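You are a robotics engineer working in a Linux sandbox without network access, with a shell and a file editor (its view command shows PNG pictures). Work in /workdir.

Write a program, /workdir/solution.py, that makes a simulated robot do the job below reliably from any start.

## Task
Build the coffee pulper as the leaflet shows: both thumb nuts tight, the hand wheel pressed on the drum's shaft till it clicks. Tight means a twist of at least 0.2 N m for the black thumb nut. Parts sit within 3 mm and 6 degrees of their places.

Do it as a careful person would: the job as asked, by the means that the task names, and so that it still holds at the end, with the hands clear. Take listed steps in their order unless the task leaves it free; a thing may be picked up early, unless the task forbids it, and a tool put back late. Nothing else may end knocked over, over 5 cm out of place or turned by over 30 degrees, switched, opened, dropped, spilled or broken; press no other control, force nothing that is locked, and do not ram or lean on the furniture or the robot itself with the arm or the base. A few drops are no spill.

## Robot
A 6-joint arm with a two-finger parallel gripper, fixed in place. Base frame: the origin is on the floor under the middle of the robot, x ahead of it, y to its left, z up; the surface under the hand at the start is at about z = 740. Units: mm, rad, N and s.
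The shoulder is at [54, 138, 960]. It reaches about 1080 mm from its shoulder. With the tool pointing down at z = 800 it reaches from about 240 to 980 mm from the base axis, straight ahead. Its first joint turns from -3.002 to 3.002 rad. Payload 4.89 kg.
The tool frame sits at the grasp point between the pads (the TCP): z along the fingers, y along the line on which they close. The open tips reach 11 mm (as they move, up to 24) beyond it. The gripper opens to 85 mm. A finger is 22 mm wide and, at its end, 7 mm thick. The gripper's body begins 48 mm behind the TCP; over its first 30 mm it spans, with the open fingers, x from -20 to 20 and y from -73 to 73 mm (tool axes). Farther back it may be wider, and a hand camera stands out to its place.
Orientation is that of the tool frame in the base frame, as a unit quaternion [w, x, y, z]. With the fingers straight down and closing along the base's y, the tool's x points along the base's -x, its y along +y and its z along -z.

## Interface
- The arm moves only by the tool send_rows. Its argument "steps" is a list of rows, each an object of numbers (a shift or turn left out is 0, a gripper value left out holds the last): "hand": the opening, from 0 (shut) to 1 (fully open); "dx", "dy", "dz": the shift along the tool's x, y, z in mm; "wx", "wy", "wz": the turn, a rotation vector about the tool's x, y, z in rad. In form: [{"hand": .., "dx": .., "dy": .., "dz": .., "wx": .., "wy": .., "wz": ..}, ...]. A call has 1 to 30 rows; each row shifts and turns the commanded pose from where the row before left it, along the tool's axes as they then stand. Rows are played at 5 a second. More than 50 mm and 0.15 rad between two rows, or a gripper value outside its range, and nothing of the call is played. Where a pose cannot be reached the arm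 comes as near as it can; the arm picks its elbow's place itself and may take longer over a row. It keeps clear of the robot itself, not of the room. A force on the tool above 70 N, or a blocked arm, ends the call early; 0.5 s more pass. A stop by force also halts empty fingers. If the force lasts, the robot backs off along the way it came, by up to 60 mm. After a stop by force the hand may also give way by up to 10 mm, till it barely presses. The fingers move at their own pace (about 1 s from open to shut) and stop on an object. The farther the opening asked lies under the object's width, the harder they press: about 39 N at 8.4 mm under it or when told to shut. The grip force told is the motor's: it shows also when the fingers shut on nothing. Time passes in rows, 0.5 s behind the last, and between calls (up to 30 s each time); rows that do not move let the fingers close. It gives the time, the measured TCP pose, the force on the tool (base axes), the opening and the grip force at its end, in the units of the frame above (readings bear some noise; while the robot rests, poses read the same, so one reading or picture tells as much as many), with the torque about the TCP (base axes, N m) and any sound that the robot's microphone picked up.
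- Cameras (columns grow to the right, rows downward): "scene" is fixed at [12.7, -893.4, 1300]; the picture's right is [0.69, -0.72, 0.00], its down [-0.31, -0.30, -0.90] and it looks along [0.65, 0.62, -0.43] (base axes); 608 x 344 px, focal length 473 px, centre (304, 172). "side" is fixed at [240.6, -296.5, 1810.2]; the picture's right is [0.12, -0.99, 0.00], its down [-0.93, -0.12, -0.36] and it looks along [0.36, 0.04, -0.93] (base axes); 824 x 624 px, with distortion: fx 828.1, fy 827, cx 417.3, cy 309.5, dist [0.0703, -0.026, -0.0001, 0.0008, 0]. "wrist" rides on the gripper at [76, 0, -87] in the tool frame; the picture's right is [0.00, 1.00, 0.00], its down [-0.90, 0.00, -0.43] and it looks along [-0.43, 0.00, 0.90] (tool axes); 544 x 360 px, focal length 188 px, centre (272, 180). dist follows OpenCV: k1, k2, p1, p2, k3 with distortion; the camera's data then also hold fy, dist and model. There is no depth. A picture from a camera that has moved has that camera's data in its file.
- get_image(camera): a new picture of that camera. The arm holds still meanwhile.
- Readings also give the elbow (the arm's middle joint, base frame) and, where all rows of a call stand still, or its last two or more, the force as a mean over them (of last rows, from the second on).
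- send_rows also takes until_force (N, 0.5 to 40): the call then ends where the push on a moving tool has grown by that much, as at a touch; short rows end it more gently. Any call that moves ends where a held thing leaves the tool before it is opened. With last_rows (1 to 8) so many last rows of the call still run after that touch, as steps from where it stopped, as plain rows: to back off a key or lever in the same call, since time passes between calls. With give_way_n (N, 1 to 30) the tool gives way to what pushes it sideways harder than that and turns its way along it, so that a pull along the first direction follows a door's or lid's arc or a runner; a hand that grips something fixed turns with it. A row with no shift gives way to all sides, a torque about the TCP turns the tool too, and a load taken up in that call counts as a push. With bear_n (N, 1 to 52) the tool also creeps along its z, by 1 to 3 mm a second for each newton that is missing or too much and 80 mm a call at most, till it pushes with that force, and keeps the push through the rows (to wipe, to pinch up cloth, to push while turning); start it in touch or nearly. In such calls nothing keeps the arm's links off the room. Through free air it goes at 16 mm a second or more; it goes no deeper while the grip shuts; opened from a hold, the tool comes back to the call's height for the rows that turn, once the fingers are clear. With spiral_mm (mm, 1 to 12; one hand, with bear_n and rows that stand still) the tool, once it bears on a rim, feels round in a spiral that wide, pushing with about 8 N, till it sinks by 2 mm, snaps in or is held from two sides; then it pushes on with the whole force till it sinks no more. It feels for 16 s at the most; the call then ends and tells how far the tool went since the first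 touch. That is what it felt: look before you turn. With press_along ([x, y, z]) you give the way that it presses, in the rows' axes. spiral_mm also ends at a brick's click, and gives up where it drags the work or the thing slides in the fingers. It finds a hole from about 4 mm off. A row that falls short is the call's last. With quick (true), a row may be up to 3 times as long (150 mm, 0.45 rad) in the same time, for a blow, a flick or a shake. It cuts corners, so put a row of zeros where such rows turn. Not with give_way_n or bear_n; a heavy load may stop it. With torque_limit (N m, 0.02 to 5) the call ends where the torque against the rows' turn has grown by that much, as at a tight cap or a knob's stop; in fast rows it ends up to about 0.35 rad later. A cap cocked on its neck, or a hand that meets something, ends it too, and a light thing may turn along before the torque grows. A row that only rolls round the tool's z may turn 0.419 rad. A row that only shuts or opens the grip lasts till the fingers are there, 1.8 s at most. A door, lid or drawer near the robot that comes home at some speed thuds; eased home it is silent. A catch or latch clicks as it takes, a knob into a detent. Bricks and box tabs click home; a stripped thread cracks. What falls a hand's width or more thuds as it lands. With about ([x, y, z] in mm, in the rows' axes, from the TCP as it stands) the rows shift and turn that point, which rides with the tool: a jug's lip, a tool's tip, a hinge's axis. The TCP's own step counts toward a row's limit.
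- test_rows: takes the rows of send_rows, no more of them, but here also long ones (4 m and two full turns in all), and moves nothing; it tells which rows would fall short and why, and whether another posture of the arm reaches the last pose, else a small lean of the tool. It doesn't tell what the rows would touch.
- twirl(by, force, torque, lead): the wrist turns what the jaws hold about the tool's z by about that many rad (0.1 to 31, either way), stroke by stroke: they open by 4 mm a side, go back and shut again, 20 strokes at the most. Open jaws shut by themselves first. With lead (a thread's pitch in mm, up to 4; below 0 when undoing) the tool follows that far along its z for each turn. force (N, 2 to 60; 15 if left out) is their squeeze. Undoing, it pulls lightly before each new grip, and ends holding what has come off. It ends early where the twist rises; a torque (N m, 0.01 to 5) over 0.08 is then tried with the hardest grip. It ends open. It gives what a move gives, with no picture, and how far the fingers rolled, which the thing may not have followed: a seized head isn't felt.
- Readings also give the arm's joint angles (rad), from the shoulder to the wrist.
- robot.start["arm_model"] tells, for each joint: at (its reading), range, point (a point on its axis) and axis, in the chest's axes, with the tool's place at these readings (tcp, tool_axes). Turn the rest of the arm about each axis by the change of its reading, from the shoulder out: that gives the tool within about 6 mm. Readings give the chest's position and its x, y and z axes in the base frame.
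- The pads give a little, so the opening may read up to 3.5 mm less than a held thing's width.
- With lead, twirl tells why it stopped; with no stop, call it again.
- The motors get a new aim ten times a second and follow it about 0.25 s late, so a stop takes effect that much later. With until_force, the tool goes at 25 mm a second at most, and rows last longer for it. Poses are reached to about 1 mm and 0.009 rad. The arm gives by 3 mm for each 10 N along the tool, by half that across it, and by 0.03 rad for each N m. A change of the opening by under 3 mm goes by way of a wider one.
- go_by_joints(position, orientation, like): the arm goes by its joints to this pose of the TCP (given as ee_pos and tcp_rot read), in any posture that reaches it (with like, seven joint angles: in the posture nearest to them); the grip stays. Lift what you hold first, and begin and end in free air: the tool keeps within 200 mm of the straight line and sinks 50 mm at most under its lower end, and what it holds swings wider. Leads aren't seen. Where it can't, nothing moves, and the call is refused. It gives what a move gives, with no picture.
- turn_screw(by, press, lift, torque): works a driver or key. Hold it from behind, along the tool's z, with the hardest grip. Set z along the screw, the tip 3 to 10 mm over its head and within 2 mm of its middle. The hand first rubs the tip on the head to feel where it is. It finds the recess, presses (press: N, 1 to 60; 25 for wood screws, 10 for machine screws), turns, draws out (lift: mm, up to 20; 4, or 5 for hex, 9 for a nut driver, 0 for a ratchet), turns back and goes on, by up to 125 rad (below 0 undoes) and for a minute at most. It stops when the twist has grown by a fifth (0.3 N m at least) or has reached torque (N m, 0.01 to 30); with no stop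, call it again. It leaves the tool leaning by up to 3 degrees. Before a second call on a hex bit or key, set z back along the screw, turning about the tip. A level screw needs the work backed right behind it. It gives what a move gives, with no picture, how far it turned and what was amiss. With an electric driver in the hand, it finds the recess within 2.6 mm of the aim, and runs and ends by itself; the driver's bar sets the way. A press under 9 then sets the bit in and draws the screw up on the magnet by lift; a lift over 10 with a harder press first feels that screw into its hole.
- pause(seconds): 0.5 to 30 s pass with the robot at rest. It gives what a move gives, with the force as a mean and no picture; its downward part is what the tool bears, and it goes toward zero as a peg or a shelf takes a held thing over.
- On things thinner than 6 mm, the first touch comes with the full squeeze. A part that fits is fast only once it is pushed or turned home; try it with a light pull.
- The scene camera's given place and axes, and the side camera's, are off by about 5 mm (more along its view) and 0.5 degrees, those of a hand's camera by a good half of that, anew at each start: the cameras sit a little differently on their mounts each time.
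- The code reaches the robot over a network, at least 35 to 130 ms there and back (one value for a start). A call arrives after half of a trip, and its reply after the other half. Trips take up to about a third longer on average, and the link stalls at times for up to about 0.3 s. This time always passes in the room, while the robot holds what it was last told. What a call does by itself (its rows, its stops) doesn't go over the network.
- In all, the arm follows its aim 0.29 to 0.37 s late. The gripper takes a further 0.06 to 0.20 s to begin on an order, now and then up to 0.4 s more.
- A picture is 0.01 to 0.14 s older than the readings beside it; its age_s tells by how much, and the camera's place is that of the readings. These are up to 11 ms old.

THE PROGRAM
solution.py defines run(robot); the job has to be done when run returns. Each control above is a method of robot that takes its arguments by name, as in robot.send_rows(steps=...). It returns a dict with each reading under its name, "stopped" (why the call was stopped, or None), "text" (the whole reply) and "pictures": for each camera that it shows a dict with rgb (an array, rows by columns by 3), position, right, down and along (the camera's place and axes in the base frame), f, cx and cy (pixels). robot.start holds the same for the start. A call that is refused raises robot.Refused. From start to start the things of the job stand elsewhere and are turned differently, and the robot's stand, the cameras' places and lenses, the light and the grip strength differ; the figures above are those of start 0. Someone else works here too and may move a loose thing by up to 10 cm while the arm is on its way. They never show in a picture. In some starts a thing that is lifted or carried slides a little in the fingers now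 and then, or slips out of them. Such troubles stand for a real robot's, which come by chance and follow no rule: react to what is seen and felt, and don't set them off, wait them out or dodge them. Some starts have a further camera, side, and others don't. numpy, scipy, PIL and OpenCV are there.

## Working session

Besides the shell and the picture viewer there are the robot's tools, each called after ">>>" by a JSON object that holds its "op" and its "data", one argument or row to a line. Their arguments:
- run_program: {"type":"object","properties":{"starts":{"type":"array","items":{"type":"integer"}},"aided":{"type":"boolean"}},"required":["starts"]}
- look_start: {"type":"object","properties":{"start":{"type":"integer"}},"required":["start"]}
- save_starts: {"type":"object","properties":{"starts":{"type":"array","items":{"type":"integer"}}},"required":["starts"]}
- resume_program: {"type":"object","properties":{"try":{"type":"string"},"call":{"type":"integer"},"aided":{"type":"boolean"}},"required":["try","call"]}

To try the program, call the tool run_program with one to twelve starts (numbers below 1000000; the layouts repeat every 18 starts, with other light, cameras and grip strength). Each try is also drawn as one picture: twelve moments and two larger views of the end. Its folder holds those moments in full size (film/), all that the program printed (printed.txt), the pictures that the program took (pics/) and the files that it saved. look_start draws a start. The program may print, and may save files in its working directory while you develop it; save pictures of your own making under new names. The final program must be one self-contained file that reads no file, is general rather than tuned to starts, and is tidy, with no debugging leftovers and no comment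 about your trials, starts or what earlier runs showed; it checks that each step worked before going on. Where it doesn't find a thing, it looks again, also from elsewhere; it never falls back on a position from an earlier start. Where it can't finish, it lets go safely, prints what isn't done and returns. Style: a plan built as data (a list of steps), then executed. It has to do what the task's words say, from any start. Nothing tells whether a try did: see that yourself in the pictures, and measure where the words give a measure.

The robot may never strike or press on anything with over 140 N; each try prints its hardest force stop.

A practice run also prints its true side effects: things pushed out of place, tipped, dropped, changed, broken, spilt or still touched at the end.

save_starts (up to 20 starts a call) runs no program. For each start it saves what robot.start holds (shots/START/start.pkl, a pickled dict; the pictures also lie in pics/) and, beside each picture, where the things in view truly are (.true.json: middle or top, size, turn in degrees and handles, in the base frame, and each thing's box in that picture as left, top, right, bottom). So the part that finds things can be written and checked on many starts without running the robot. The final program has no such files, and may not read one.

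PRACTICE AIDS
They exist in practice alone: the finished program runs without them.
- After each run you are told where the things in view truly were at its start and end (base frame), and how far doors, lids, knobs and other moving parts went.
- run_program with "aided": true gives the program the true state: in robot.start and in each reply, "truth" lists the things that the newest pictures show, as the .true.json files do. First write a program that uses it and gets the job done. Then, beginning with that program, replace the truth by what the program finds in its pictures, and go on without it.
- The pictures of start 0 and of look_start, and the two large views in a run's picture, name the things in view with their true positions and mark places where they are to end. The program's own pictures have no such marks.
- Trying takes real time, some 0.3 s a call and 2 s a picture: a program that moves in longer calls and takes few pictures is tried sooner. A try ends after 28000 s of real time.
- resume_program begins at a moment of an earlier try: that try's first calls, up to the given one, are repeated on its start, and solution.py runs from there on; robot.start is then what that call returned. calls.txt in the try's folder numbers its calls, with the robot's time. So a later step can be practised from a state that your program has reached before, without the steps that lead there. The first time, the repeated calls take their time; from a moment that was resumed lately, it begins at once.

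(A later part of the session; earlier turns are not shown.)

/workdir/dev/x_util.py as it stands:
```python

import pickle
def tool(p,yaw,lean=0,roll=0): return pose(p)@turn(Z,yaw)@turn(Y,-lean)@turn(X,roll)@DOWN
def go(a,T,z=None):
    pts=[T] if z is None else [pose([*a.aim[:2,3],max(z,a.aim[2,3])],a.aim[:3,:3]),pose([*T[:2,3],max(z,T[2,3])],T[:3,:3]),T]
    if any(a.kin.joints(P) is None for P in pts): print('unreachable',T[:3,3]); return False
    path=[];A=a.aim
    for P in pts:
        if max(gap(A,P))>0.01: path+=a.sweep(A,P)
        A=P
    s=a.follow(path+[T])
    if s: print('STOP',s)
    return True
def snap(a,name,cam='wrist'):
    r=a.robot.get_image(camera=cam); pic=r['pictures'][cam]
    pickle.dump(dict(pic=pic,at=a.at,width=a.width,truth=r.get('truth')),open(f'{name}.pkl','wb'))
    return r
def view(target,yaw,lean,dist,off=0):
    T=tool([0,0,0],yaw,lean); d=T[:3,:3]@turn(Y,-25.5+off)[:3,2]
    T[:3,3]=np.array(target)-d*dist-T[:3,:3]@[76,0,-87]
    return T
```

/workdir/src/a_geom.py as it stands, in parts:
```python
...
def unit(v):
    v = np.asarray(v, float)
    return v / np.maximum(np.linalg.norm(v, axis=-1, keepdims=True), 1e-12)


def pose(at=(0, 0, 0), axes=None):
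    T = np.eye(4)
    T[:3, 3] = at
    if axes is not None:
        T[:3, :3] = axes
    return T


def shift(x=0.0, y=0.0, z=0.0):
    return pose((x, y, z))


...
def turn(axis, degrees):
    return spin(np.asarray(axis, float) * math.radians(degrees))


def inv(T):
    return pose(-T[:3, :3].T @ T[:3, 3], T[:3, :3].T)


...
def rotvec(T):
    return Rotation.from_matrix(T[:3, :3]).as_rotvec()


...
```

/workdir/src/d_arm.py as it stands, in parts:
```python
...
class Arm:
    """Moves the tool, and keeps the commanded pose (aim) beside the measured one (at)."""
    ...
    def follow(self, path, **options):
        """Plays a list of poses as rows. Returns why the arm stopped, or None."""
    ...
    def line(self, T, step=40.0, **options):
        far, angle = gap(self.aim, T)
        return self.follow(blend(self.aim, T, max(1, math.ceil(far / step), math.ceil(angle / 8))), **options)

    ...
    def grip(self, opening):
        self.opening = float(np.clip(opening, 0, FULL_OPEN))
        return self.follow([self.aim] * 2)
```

View /workdir/dev/m.png

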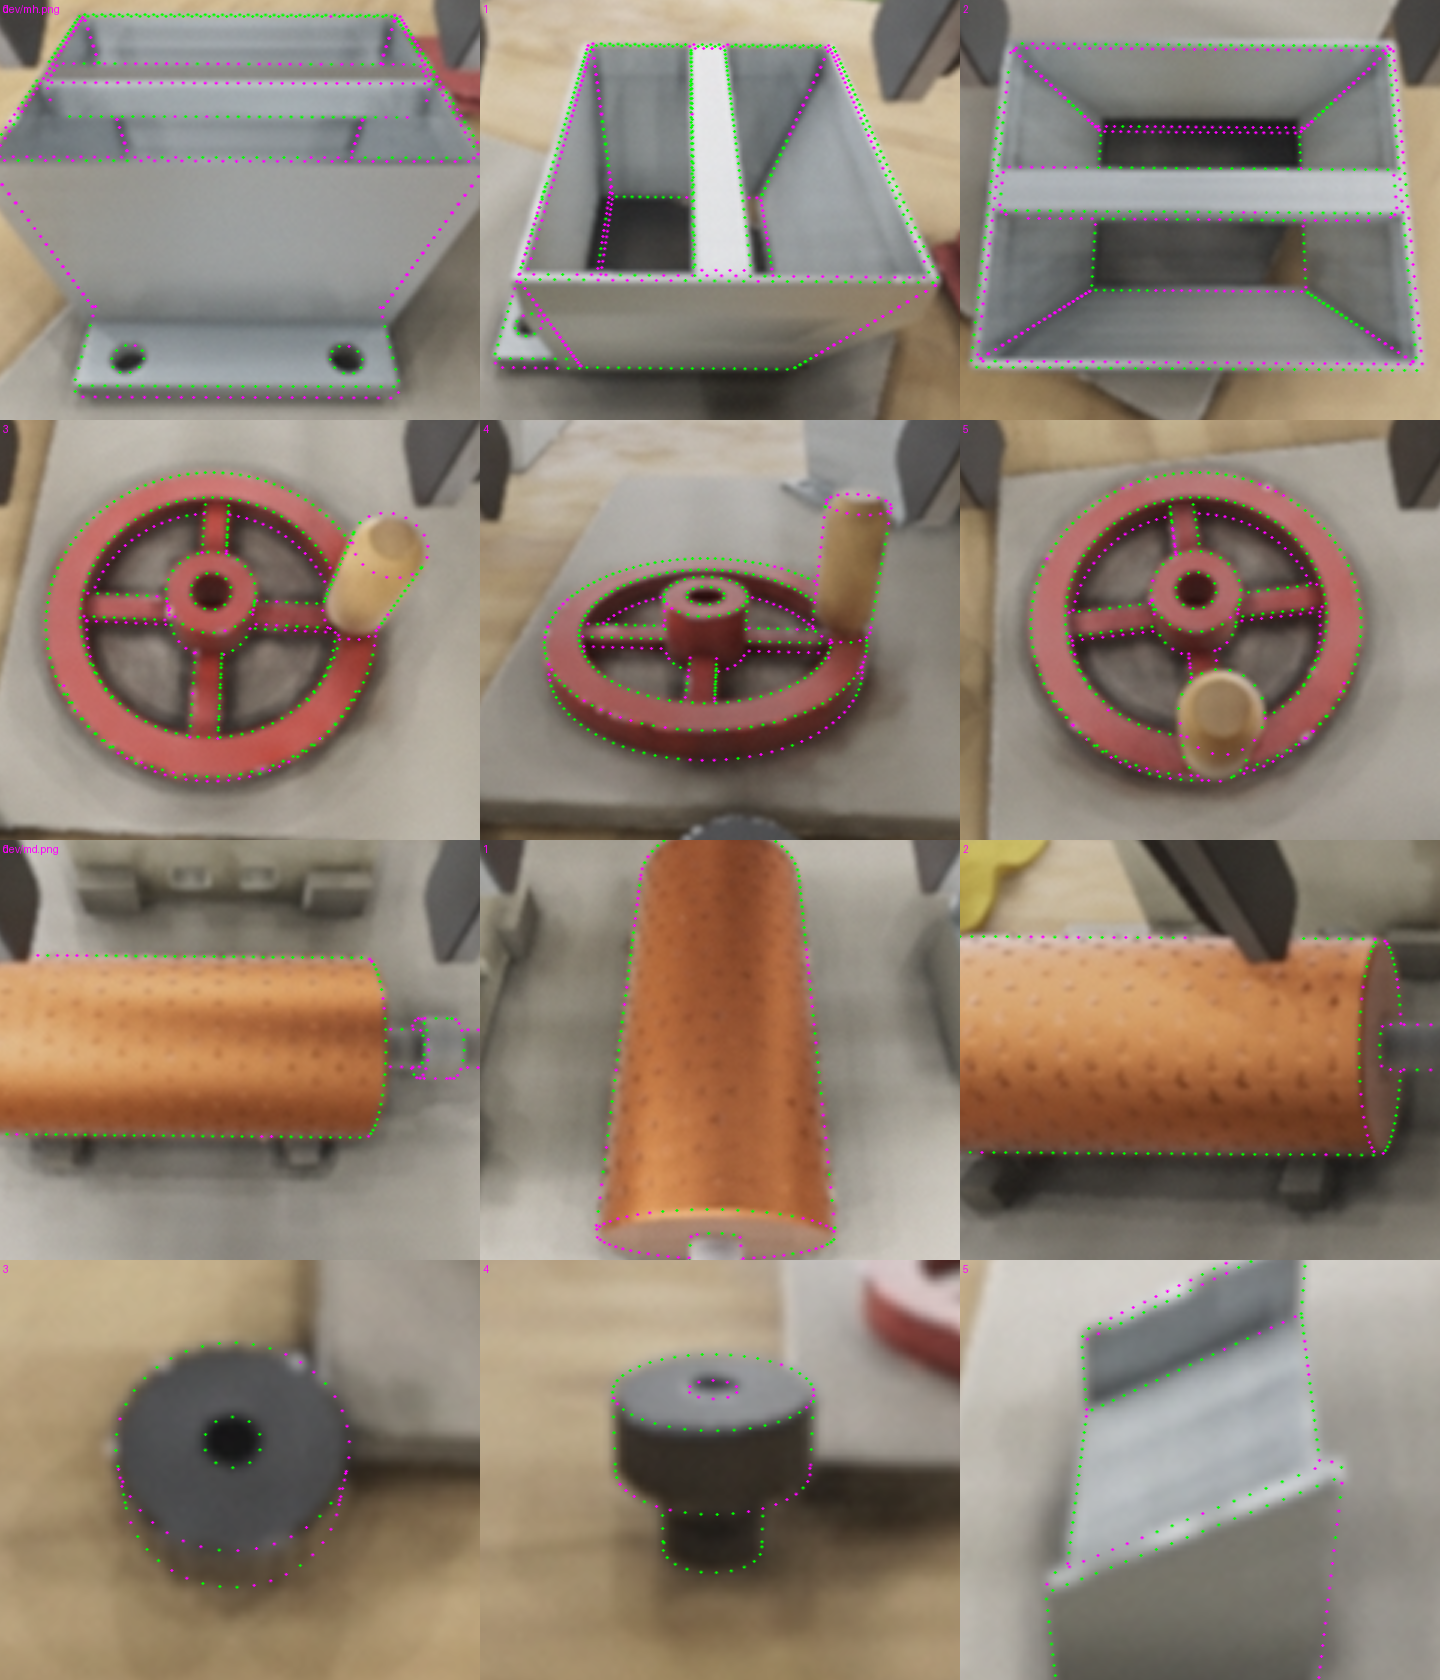

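```bash
cd /workdir
cat >> dev/x_util.py <<'E'
def tipz(w): return -32.8+math.sqrt(57**2-(w/2-6)**2)
def grasp(pt,closing,approach,depth,w):
    y=unit(closing);z=unit(approach); return pose(np.array(pt)+z*(depth-tipz(w)),np.stack([np.cross(y,z),y,z],1))
def log(a,n,T=None):
    r=a.reply; e='' if T is None else f'{(inv(T)@a.at)[:3,3].round(1)} {np.degrees(rotvec(inv(T)@a.at)).round(1)}'
    print(f"{n} t={r['t']} {e} F={r['force']} M={r['moment']} w={r['grip_width']} g={r['grasp_force']}",r['stopped'] or '',{k:v for k,v in r.items() if k not in ('stopped','text','t','ee_pos','tcp_rot','force','moment','grip_width','grasp_force','joint angles','elbow','chest position','chest axes','truth','pictures') and 'joints allow' not in k} or '')
def settle(a,T,tol=0.45,n=5):
    a.follow([T,T])
    for i in range(n):
        e=T[:3,3]-a.at[:3,3]
        if np.linalg.norm(e[:2])<tol: break
        a.follow([pose(e*0.7)@a.aim]*2)
def pick(a,name,T,w,op=12):
    a.opening=min(85,w+op); go(a,shift(z=40)@T,900); snap(a,name+'_pre'); a.line(shift(z=12)@T,10); settle(a,shift(z=12)@T,0.8); a.line(shift(z=-12)@a.aim,3,until_force=10); log(a,name+' down',T)
    a.grip(0); log(a,name+' grip',T); at=a.at; a.line(shift(z=40)@T,10); log(a,name+' lift'); snap(a,name+'_held'); return at
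def place(a,name,T,h,w,d=Z,force=8,z=910,rel=5):
    H=pose(d*h)@T; go(a,pose(d*15)@H,z); a.line(H,5); settle(a,H); log(a,name+' hover',T); snap(a,name+'_hover')
    a.line(pose(-d*(h+3))@a.aim,2,until_force=force); log(a,name+' in',T); snap(a,name+'_in')
    if rel: a.grip(w+rel); log(a,name+' open',T)
F=shift(557.85,-184.6,740)@turn(Z,36.43)
E
cat src/a_geom.py src/d_arm.py dev/x_util.py > solution.py; cat >> solution.py <<'E'
def run(robot):
    a=Arm(robot)
    a.opening=0; go(a,tool([420,-100,780],0),950); a.line(tool([420,-100,755],0),1,until_force=4); log(a,'touch'); print(a.at[2,3]); a.line(shift(z=30)@a.aim)
    P=shift(650.15,67.39,776.9)@turn(Z,-85.42); G=grasp([0,0,0],Y,-Z,4,56)
    at=pick(a,'drum',P@G,56); G[:3,3]+=((inv(P)@at)[:3,3]-G[:3,3])*[1,0,1]
    T=F@shift(z=74)@turn(X,42)@G; place(a,'drum',T,18,56,rel=4); a.line(T@shift(z=-50),10); log(a,'out')
    for name,P,s in (('cap0',shift(749.73,-259.83,740)@turn(Z,38.06+180),1),('cap1',shift(627,-578,749)@turn(Z,-102),-1)):
        G=grasp([6.5,0,3],-Y,-Z,0,64)
        at=pick(a,name,P@G,64,10); G[:3,3]+=((inv(P)@at)[:3,3]-G[:3,3])*[1,0,1]
        T=F@shift(67*s,0,80)@turn(Z,90-90*s)@G; place(a,name,T,28,64); a.line(shift(z=50)@T,10)
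    snap(a,'end'); print(a.robot.get_image(camera='side').get('truth'))
E
```

```text
(no output)
```

>>> {"op": "run_program", "data": {
  "starts": [0],
  "aided": true
}}

```text
start 0: the program ran to its end; ended at 100 s after 62 calls; force stops 0; side effects: none; picture: runs/007_start0/film.png
truly, at the start (base frame, mm): pulper frame middle [569.0, -200.0, 799.0], turned 36.0 degrees; copper drum middle [651.0, 49.0, 777.0], turned -175.0 degrees; breast plate middle [738.0, 62.0, 785.0], turned -85.0 degrees; bean chute middle [556.0, 37.0, 769.0], turned -85.0 degrees; bearing cap middle [750.0, -260.0, 746.0], turned 38.0 degrees; bearing cap middle [627.0, -578.0, 755.0], turned -102.0 degrees; cherry hopper middle [767.0, -556.0, 778.0], turned 24.0 degrees; black thumb nut middle [517.0, -452.0, 752.0], turned 144.0 degrees; black thumb nut middle [539.0, -366.0, 752.0], turned 42.0 degrees; hand wheel middle [609.0, -446.0, 775.0], turned -93.0 degrees; left coffee pulper parts board middle [642.0, 54.0, 753.0], turned -85.0 degrees; yellow face cloth middle [706.0, 263.0, 760.0], its own corners [[608.0, 277.0, 743.0], [685.0, 205.0, 743.0], [879.0, 282.0, 743.0], [675.0, 373.0, 745.0]], 34% lying open
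truly, at the end (base frame, mm): pulper frame middle [569.0, -200.0, 799.0], turned 36.0 degrees; copper drum middle [573.0, -174.0, 813.0], turned 126.0 degrees; breast plate middle [738.0, 62.0, 785.0], turned -85.0 degrees; bean chute middle [556.0, 37.0, 769.0], turned -85.0 degrees; bearing cap middle [612.0, -145.0, 826.0], turned -144.0 degrees; bearing cap middle [504.0, -225.0, 826.0], turned -144.0 degrees; cherry hopper middle [767.0, -556.0, 778.0], turned 24.0 degrees; black thumb nut middle [517.0, -452.0, 752.0], turned 144.0 degrees; black thumb nut middle [539.0, -366.0, 752.0], turned 42.0 degrees; hand wheel middle [609.0, -446.0, 775.0], turned -93.0 degrees; left coffee pulper parts board middle [642.0, 54.0, 753.0], turned -85.0 degrees; right coffee pulper parts board middle [672.0, -504.0, 744.0], turned -93.0 degrees; coffee pulper leaflet middle [927.0, -107.0, 873.0], turned -88.0 degrees
 
cap1 grip t=83.1 [ 0.9 -0.3 -0.3] [-0.  -0.2  0. ] F=[0.5, 0.2, -0.2] M=[-0.04, -0.05, 0.01] w=63.9 g=38.5  {'mean force': [-0.12, -0.15, 0.11]}
cap1 lift t=84.6  F=[-0.2, 0.0, -0.6] M=[0.0, -0.01, 0.01] w=63.9 g=38.5  
cap1 hover t=92.0 [  0.1   0.4 -28.4] [-0.   0.1  0.1] F=[-0.6, 0.0, -0.5] M=[-0.03, -0.01, 0.06] w=63.9 g=37.9  
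cap1 in t=96.0 [ 0.2 -0.4 -0.1] [ 0.  0. -0.] F=[-2.8, 1.4, 4.6] M=[0.04, -0.04, -0.01] w=63.9 g=38.3  
cap1 open t=97.9 [ 0.2 -0.4 -0.2] [-0.   0.1  0.1] F=[-0.4, 0.7, 0.2] M=[0.0, -0.04, -0.01] w=69.2 g=0.1  {'mean force': [-0.36, -0.04, -0.18]}
[{'name': 'pulper frame', 'centre': [569.0, -200.0, 799.0], 'size': [168.0, 140.0, 118.0], 'yaw': 36.0, 'tilt': 0, 'foot_top_z': [740.0, 858.0]}, {'name': 'copper drum', 'centre': [573.0, -174.0, 813.0], 'size': [56.0, 56.0, 176.0], 'yaw': 126.0, 'tilt': 90, 'foot_top_z': [775.0, 852.0]}, {'name': 'breast plate', 'centre': [738.0, 62.0, 785.0], 'size': [118.0, 10.0, 72.0], 'yaw': -85.0, 'tilt': 0, 'foot_top_z': [749.0, 821.0]}, {'name': 'bean chute', 'centre': [556.0, 37.0, 769.0], 'size': [56.0, 34.0, 40.0], 'yaw': -85.0, 'tilt': 0, 'foot_top_z': [749.0, 789.0]}, {'name': 'bearing cap', 'centre': [612.0, -145.0, 826.0], 'size': [14.0, 64.0, 12.0], 'yaw': -144.0, 'tilt': 0, 'foot_top_z': [820.0, 832.0]}, {'name': 'bearing cap', 'centre': [504.0, -225.0, 826.0], 'size': [14.0, 64.0, 12.0], 'yaw': -144.0, 'tilt': 0, 'foot_top_z': [820.0, 832.0]}, {'name': 'cherry hopper', 'centre': [767.0, -556.0, 778.0], 'size': [112.0, 109.0, 58.0], 'yaw': 24.0, 'tilt': 0, 'foot_top_z': [749.0, 807.0]}, {'name': 'black thumb nut', 'centre': [517.0, -452.0, 752.0], 'size': [27.0, 26.0, 24.0], 'yaw': 144.0, 'tilt': 0, 'foot_top_z': [740.0, 764.0]}, {'name': 'black thumb nut', 'centre': [539.0, -366.0, 752.0], 'size': [27.0, 26.0, 24.0], 'yaw': 42.0, 'tilt': 0, 'foot_top_z': [740.0, 764.0]}, {'name': 'hand wheel', 'centre': [609.0, -446.0, 775.0], 'size': [102.0, 100.0, 53.0], 'yaw': -93.0, 'tilt': 0, 'foot_top_z': [749.0, 802.0]}, {'name': 'left coffee pulper parts board', 'centre': [642.0, 54.0, 753.0], 'size': [240.0, 260.0, 27.0], 'yaw': -85.0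, 'tilt': 0, 'foot_top_z': [740.0, 767.0]}, {'name': 'right coffee pulper parts board', 'centre': [672.0, -504.0, 744.0], 'size': [240.0, 260.0, 9.0], 'yaw': -93.0, 'tilt': 0, 'foot_top_z': [740.0, 749.0]}, {'name': 'coffee pulper leaflet', 'centre': [927.0, -107.0, 873.0], 'size': [420.0, 193.0, 265.0], 'yaw': -88.0, 'tilt': 0, 'foot_top_z': [740.0, 1005.0]}]
```

```bash
cd /workdir; cut -c1-330 runs/007_start0/printed.txt
```

```text
touch t=7.8  F=[0.7, 0.2, -0.7] M=[-0.01, 0.02, -0.01] w=0.3 g=30.4 stopped in row 18: the force on the tool changed by as much as was asked; the commanded pose now lies on the row's line, as far along as the tool got {'stopped in row 18': "the force on the tool changed by as much as was asked; the commanded pose now lies on the
763.8
drum down t=18.0 [-1.4  0.1 -0.4] [ 0.2 -0.3  0.1] F=[-0.8, 0.2, -0.7] M=[0.02, -0.02, -0.03] w=68.4 g=0.0  
drum grip t=19.7 [-1.4 -0.1 -0.6] [ 0.2 -0.3  0.1] F=[0.4, 0.3, 0.1] M=[-0.03, 0.03, 0.01] w=55.7 g=38.0  {'mean force': [-0.19, 0.17, -0.09]}
drum lift t=21.2  F=[0.6, 0.0, -4.7] M=[0.0, -0.02, -0.01] w=55.7 g=37.6  
drum hover t=33.4 [  0.1  11.7 -13.4] [0.3 0.3 0.4] F=[0.8, 1.0, -4.1] M=[-0.06, 0.0, 0.01] w=56.0 g=37.4  
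drum in t=36.6 [-0.1 -0.6  1. ] [0.1 0.  0.4] F=[-1.9, 1.3, -2.4] M=[0.04, -0.1, -0.07] w=56.0 g=37.2 stopped in row 11: the force on the tool changed by as much as was asked; the commanded pose now lies on the row's line, as far along as the tool got {'stopped in row 11': "the force on the tool changed by as much as was asked; 
drum open t=38.0 [-0.4 -1.2  0.4] [0.1 0.  0.4] F=[0.3, 0.4, -0.4] M=[0.0, -0.02, 0.0] w=59.9 g=0.2  {'mean force': [-0.62, 0.25, -0.78]}
out t=40.0  F=[-0.3, 0.3, 0.2] M=[-0.02, 0.01, -0.02] w=59.9 g=0.0  
cap0 down t=48.0 [-0.8 -0.3 -0.2] [-0.3  0.1 -0.2] F=[-0.3, 0.1, 0.2] M=[-0.05, 0.01, -0.01] w=73.9 g=0.1  
cap0 grip t=49.6 [-0.8 -0.3 -0.4] [-0.3  0.1 -0.2] F=[-0.4, 0.3, 2.1] M=[0.0, 0.0, 0.03] w=63.8 g=38.2  {'mean force': [-0.09, 0.13, 1.23]}
cap0 lift t=51.1  F=[0.2, -0.6, -0.9] M=[0.04, 0.0, 0.01] w=63.8 g=38.5  
cap0 hover t=60.0 [ -0.    0.2 -28.4] [-0.1 -0.  -0.2] F=[-0.6, 0.1, -0.8] M=[0.01, -0.01, 0.0] w=63.8 g=37.8  {'mean force': [0.07, 0.1, -0.93]}
cap0 in t=64.0 [0.1 0.2 0.1] [-0.3 -0.1 -0.2] F=[-1.8, 0.4, 4.7] M=[-0.04, -0.05, 0.0] w=63.8 g=38.1  
cap0 open t=65.8 [0.1 0.2 0.1] [-0.2 -0.1 -0.2] F=[0.1, 0.4, -0.5] M=[-0.02, 0.0, 0.02] w=69.6 g=0.2  {'mean force': [-0.3, 0.16, -0.26]}
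cap1 down t=81.0 [ 1.  -0.4 -0.1] [-0.  -0.2  0. ] F=[0.5, -0.3, -0.1] M=[-0.01, -0.03, 0.04] w=74.5 g=0.1  
cap1 grip t=83.1 [ 0.9 -0.3 -0.3] [-0.  -0.2  0. ] F=[0.5, 0.2, -0.2] M=[-0.04, -0.05, 0.01] w=63.9 g=38.5  {'mean force': [-0.12, -0.15, 0.11]}
cap1 lift t=84.6  F=[-0.2, 0.0, -0.6] M=[0.0, -0.01, 0.01] w=63.9 g=38.5  
cap1 hover t=92.0 [  0.1   0.4 -28.4] [-0.   0.1  0.1] F=[-0.6, 0.0, -0.5] M=[-0.03, -0.01, 0.06] w=63.9 g=37.9  
cap1 in t=96.0 [ 0.2 -0.4 -0.1] [ 0.  0. -0.] F=[-2.8, 1.4, 4.6] M=[0.04, -0.04, -0.01] w=63.9 g=38.3  
cap1 open t=97.9 [ 0.2 -0.4 -0.2] [-0.   0.1  0.1] F=[-0.4, 0.7, 0.2] M=[0.0, -0.04, -0.01] w=69.2 g=0.1  {'mean force': [-0.36, -0.04, -0.18]}
[{'name': 'pulper frame', 'centre': [569.0, -200.0, 799.0], 'size': [168.0, 140.0, 118.0], 'yaw': 36.0, 'tilt': 0, 'foot_top_z': [740.0, 858.0]}, {'name': 'copper drum', 'centre': [573.0, -174.0, 813.0], 'size': [56.0, 56.0, 176.0], 'yaw': 126.0, 'tilt': 90, 'foot_top_z': [775.0, 852.0]}, {'name': 'breast plate', 'centre': [738.
```

```bash
cd /workdir && ls -la . src dev runs shots | head -120
```

```text
.:
total 52
drwxr-xr-x  8 agent agent  4096 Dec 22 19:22 .
drwxr-xr-x 22 root  root   4096 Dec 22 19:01 ..
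drwxr-xr-x  2 agent agent  4096 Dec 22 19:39 dev
drwxr-xr-x  2 agent agent  4096 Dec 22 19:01 pics
drwxr-xr-x  8 agent agent  4096 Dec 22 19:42 runs
drwxr-xr-x 20 agent agent  4096 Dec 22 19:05 shots
-rw-r--r--  1 agent agent 15255 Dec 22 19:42 solution.py
drwxr-xr-x  2 agent agent  4096 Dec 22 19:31 src
drwxr-xr-x  3 agent agent  4096 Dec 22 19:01 start0

dev:
total 8760
drwxr-xr-x 2 agent agent    4096 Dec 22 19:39 .
drwxr-xr-x 8 agent agent    4096 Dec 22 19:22 ..
-rw-r--r-- 1 agent agent     278 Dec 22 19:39 E0.pkl
-rw-r--r-- 1 agent agent     278 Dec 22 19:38 E0_1.0.pkl
-rw-r--r-- 1 agent agent     278 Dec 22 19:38 E0_1.5.pkl
-rw-r--r-- 1 agent agent     278 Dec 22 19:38 E0_2.2.pkl
-rw-r--r-- 1 agent agent    1146 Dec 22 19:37 f1.py
-rw-r--r-- 1 agent agent    3492 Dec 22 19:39 f2.py
-rw-r--r-- 1 agent agent    5242 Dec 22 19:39 fit0.py
-rw-r--r-- 1 agent agent    2456 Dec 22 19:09 lib0.py
-rw-r--r-- 1 agent agent 1803320 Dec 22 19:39 m.png
-rw-r--r-- 1 agent agent 3691630 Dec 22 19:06 m1.png
-rw-r--r-- 1 agent agent 1587602 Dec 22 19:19 m2.png
-rw-r--r-- 1 agent agent  777746 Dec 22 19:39 md.png
-rw-r--r-- 1 agent agent 1022823 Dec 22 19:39 mh.png
-rw-r--r-- 1 agent agent     733 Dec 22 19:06 mont.py
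-rw-r--r-- 1 agent agent     433 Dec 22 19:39 o1
-rw-r--r-- 1 agent agent     713 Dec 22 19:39 o2
-rw-r--r-- 1 agent agent     659 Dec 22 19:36 ortho.py
-rw-r--r-- 1 agent agent    2058 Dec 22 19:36 pfit.py
-rw-r--r-- 1 agent agent     500 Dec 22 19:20 tri.py
-rw-r--r-- 1 agent agent     306 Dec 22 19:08 v.py
-rw-r--r-- 1 agent agent    2466 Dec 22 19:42 x_util.py

runs:
total 32
drwxr-xr-x 8 agent agent 4096 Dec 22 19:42 .
drwxr-xr-x 8 agent agent 4096 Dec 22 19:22 ..
drwxr-xr-x 4 agent agent 4096 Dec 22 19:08 002_start0
drwxr-xr-x 4 agent agent 4096 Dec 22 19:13 003_start0
drwxr-xr-x 4 agent agent 4096 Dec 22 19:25 004_start0
drwxr-xr-x 4 agent agent 4096 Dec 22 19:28 005_start0
drwxr-xr-x 4 agent agent 4096 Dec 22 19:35 006_start0
drwxr-xr-x 4 agent agent 4096 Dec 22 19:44 007_start0

shots:
total 80
drwxr-xr-x 20 agent agent 4096 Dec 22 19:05 .
drwxr-xr-x  8 agent agent 4096 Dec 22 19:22 ..
drwxr-xr-x  3 agent agent 4096 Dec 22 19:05 0
drwxr-xr-x  3 agent agent 4096 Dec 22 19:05 1
drwxr-xr-x  3 agent agent 4096 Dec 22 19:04 10
drwxr-xr-x  3 agent agent 4096 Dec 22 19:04 11
drwxr-xr-x  3 agent agent 4096 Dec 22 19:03 12
drwxr-xr-x  3 agent agent 4096 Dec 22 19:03 13
drwxr-xr-x  3 agent agent 4096 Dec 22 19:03 14
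drwxr-xr-x  3 agent agent 4096 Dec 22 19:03 15
drwxr-xr-x  3 agent agent 4096 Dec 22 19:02 16
drwxr-xr-x  3 agent agent 4096 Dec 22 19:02 17
drwxr-xr-x  3 agent agent 4096 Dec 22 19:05 2
drwxr-xr-x  3 agent agent 4096 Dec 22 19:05 3
drwxr-xr-x  3 agent agent 4096 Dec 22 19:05 4
drwxr-xr-x  3 agent agent 4096 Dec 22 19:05 5
drwxr-xr-x  3 agent agent 4096 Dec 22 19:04 6
drwxr-xr-x  3 agent agent 4096 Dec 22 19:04 7
drwxr-xr-x  3 agent agent 4096 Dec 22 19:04 8
drwxr-xr-x  3 agent agent 4096 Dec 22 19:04 9

src:
total 24
drwxr-xr-x 2 agent agent 4096 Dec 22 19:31 .
drwxr-xr-x 8 agent agent 4096 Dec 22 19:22 ..
-rw-r--r-- 1 agent agent 6658 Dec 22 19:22 a_geom.py
-rw-r--r-- 1 agent agent 5275 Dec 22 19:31 d_arm.py
```

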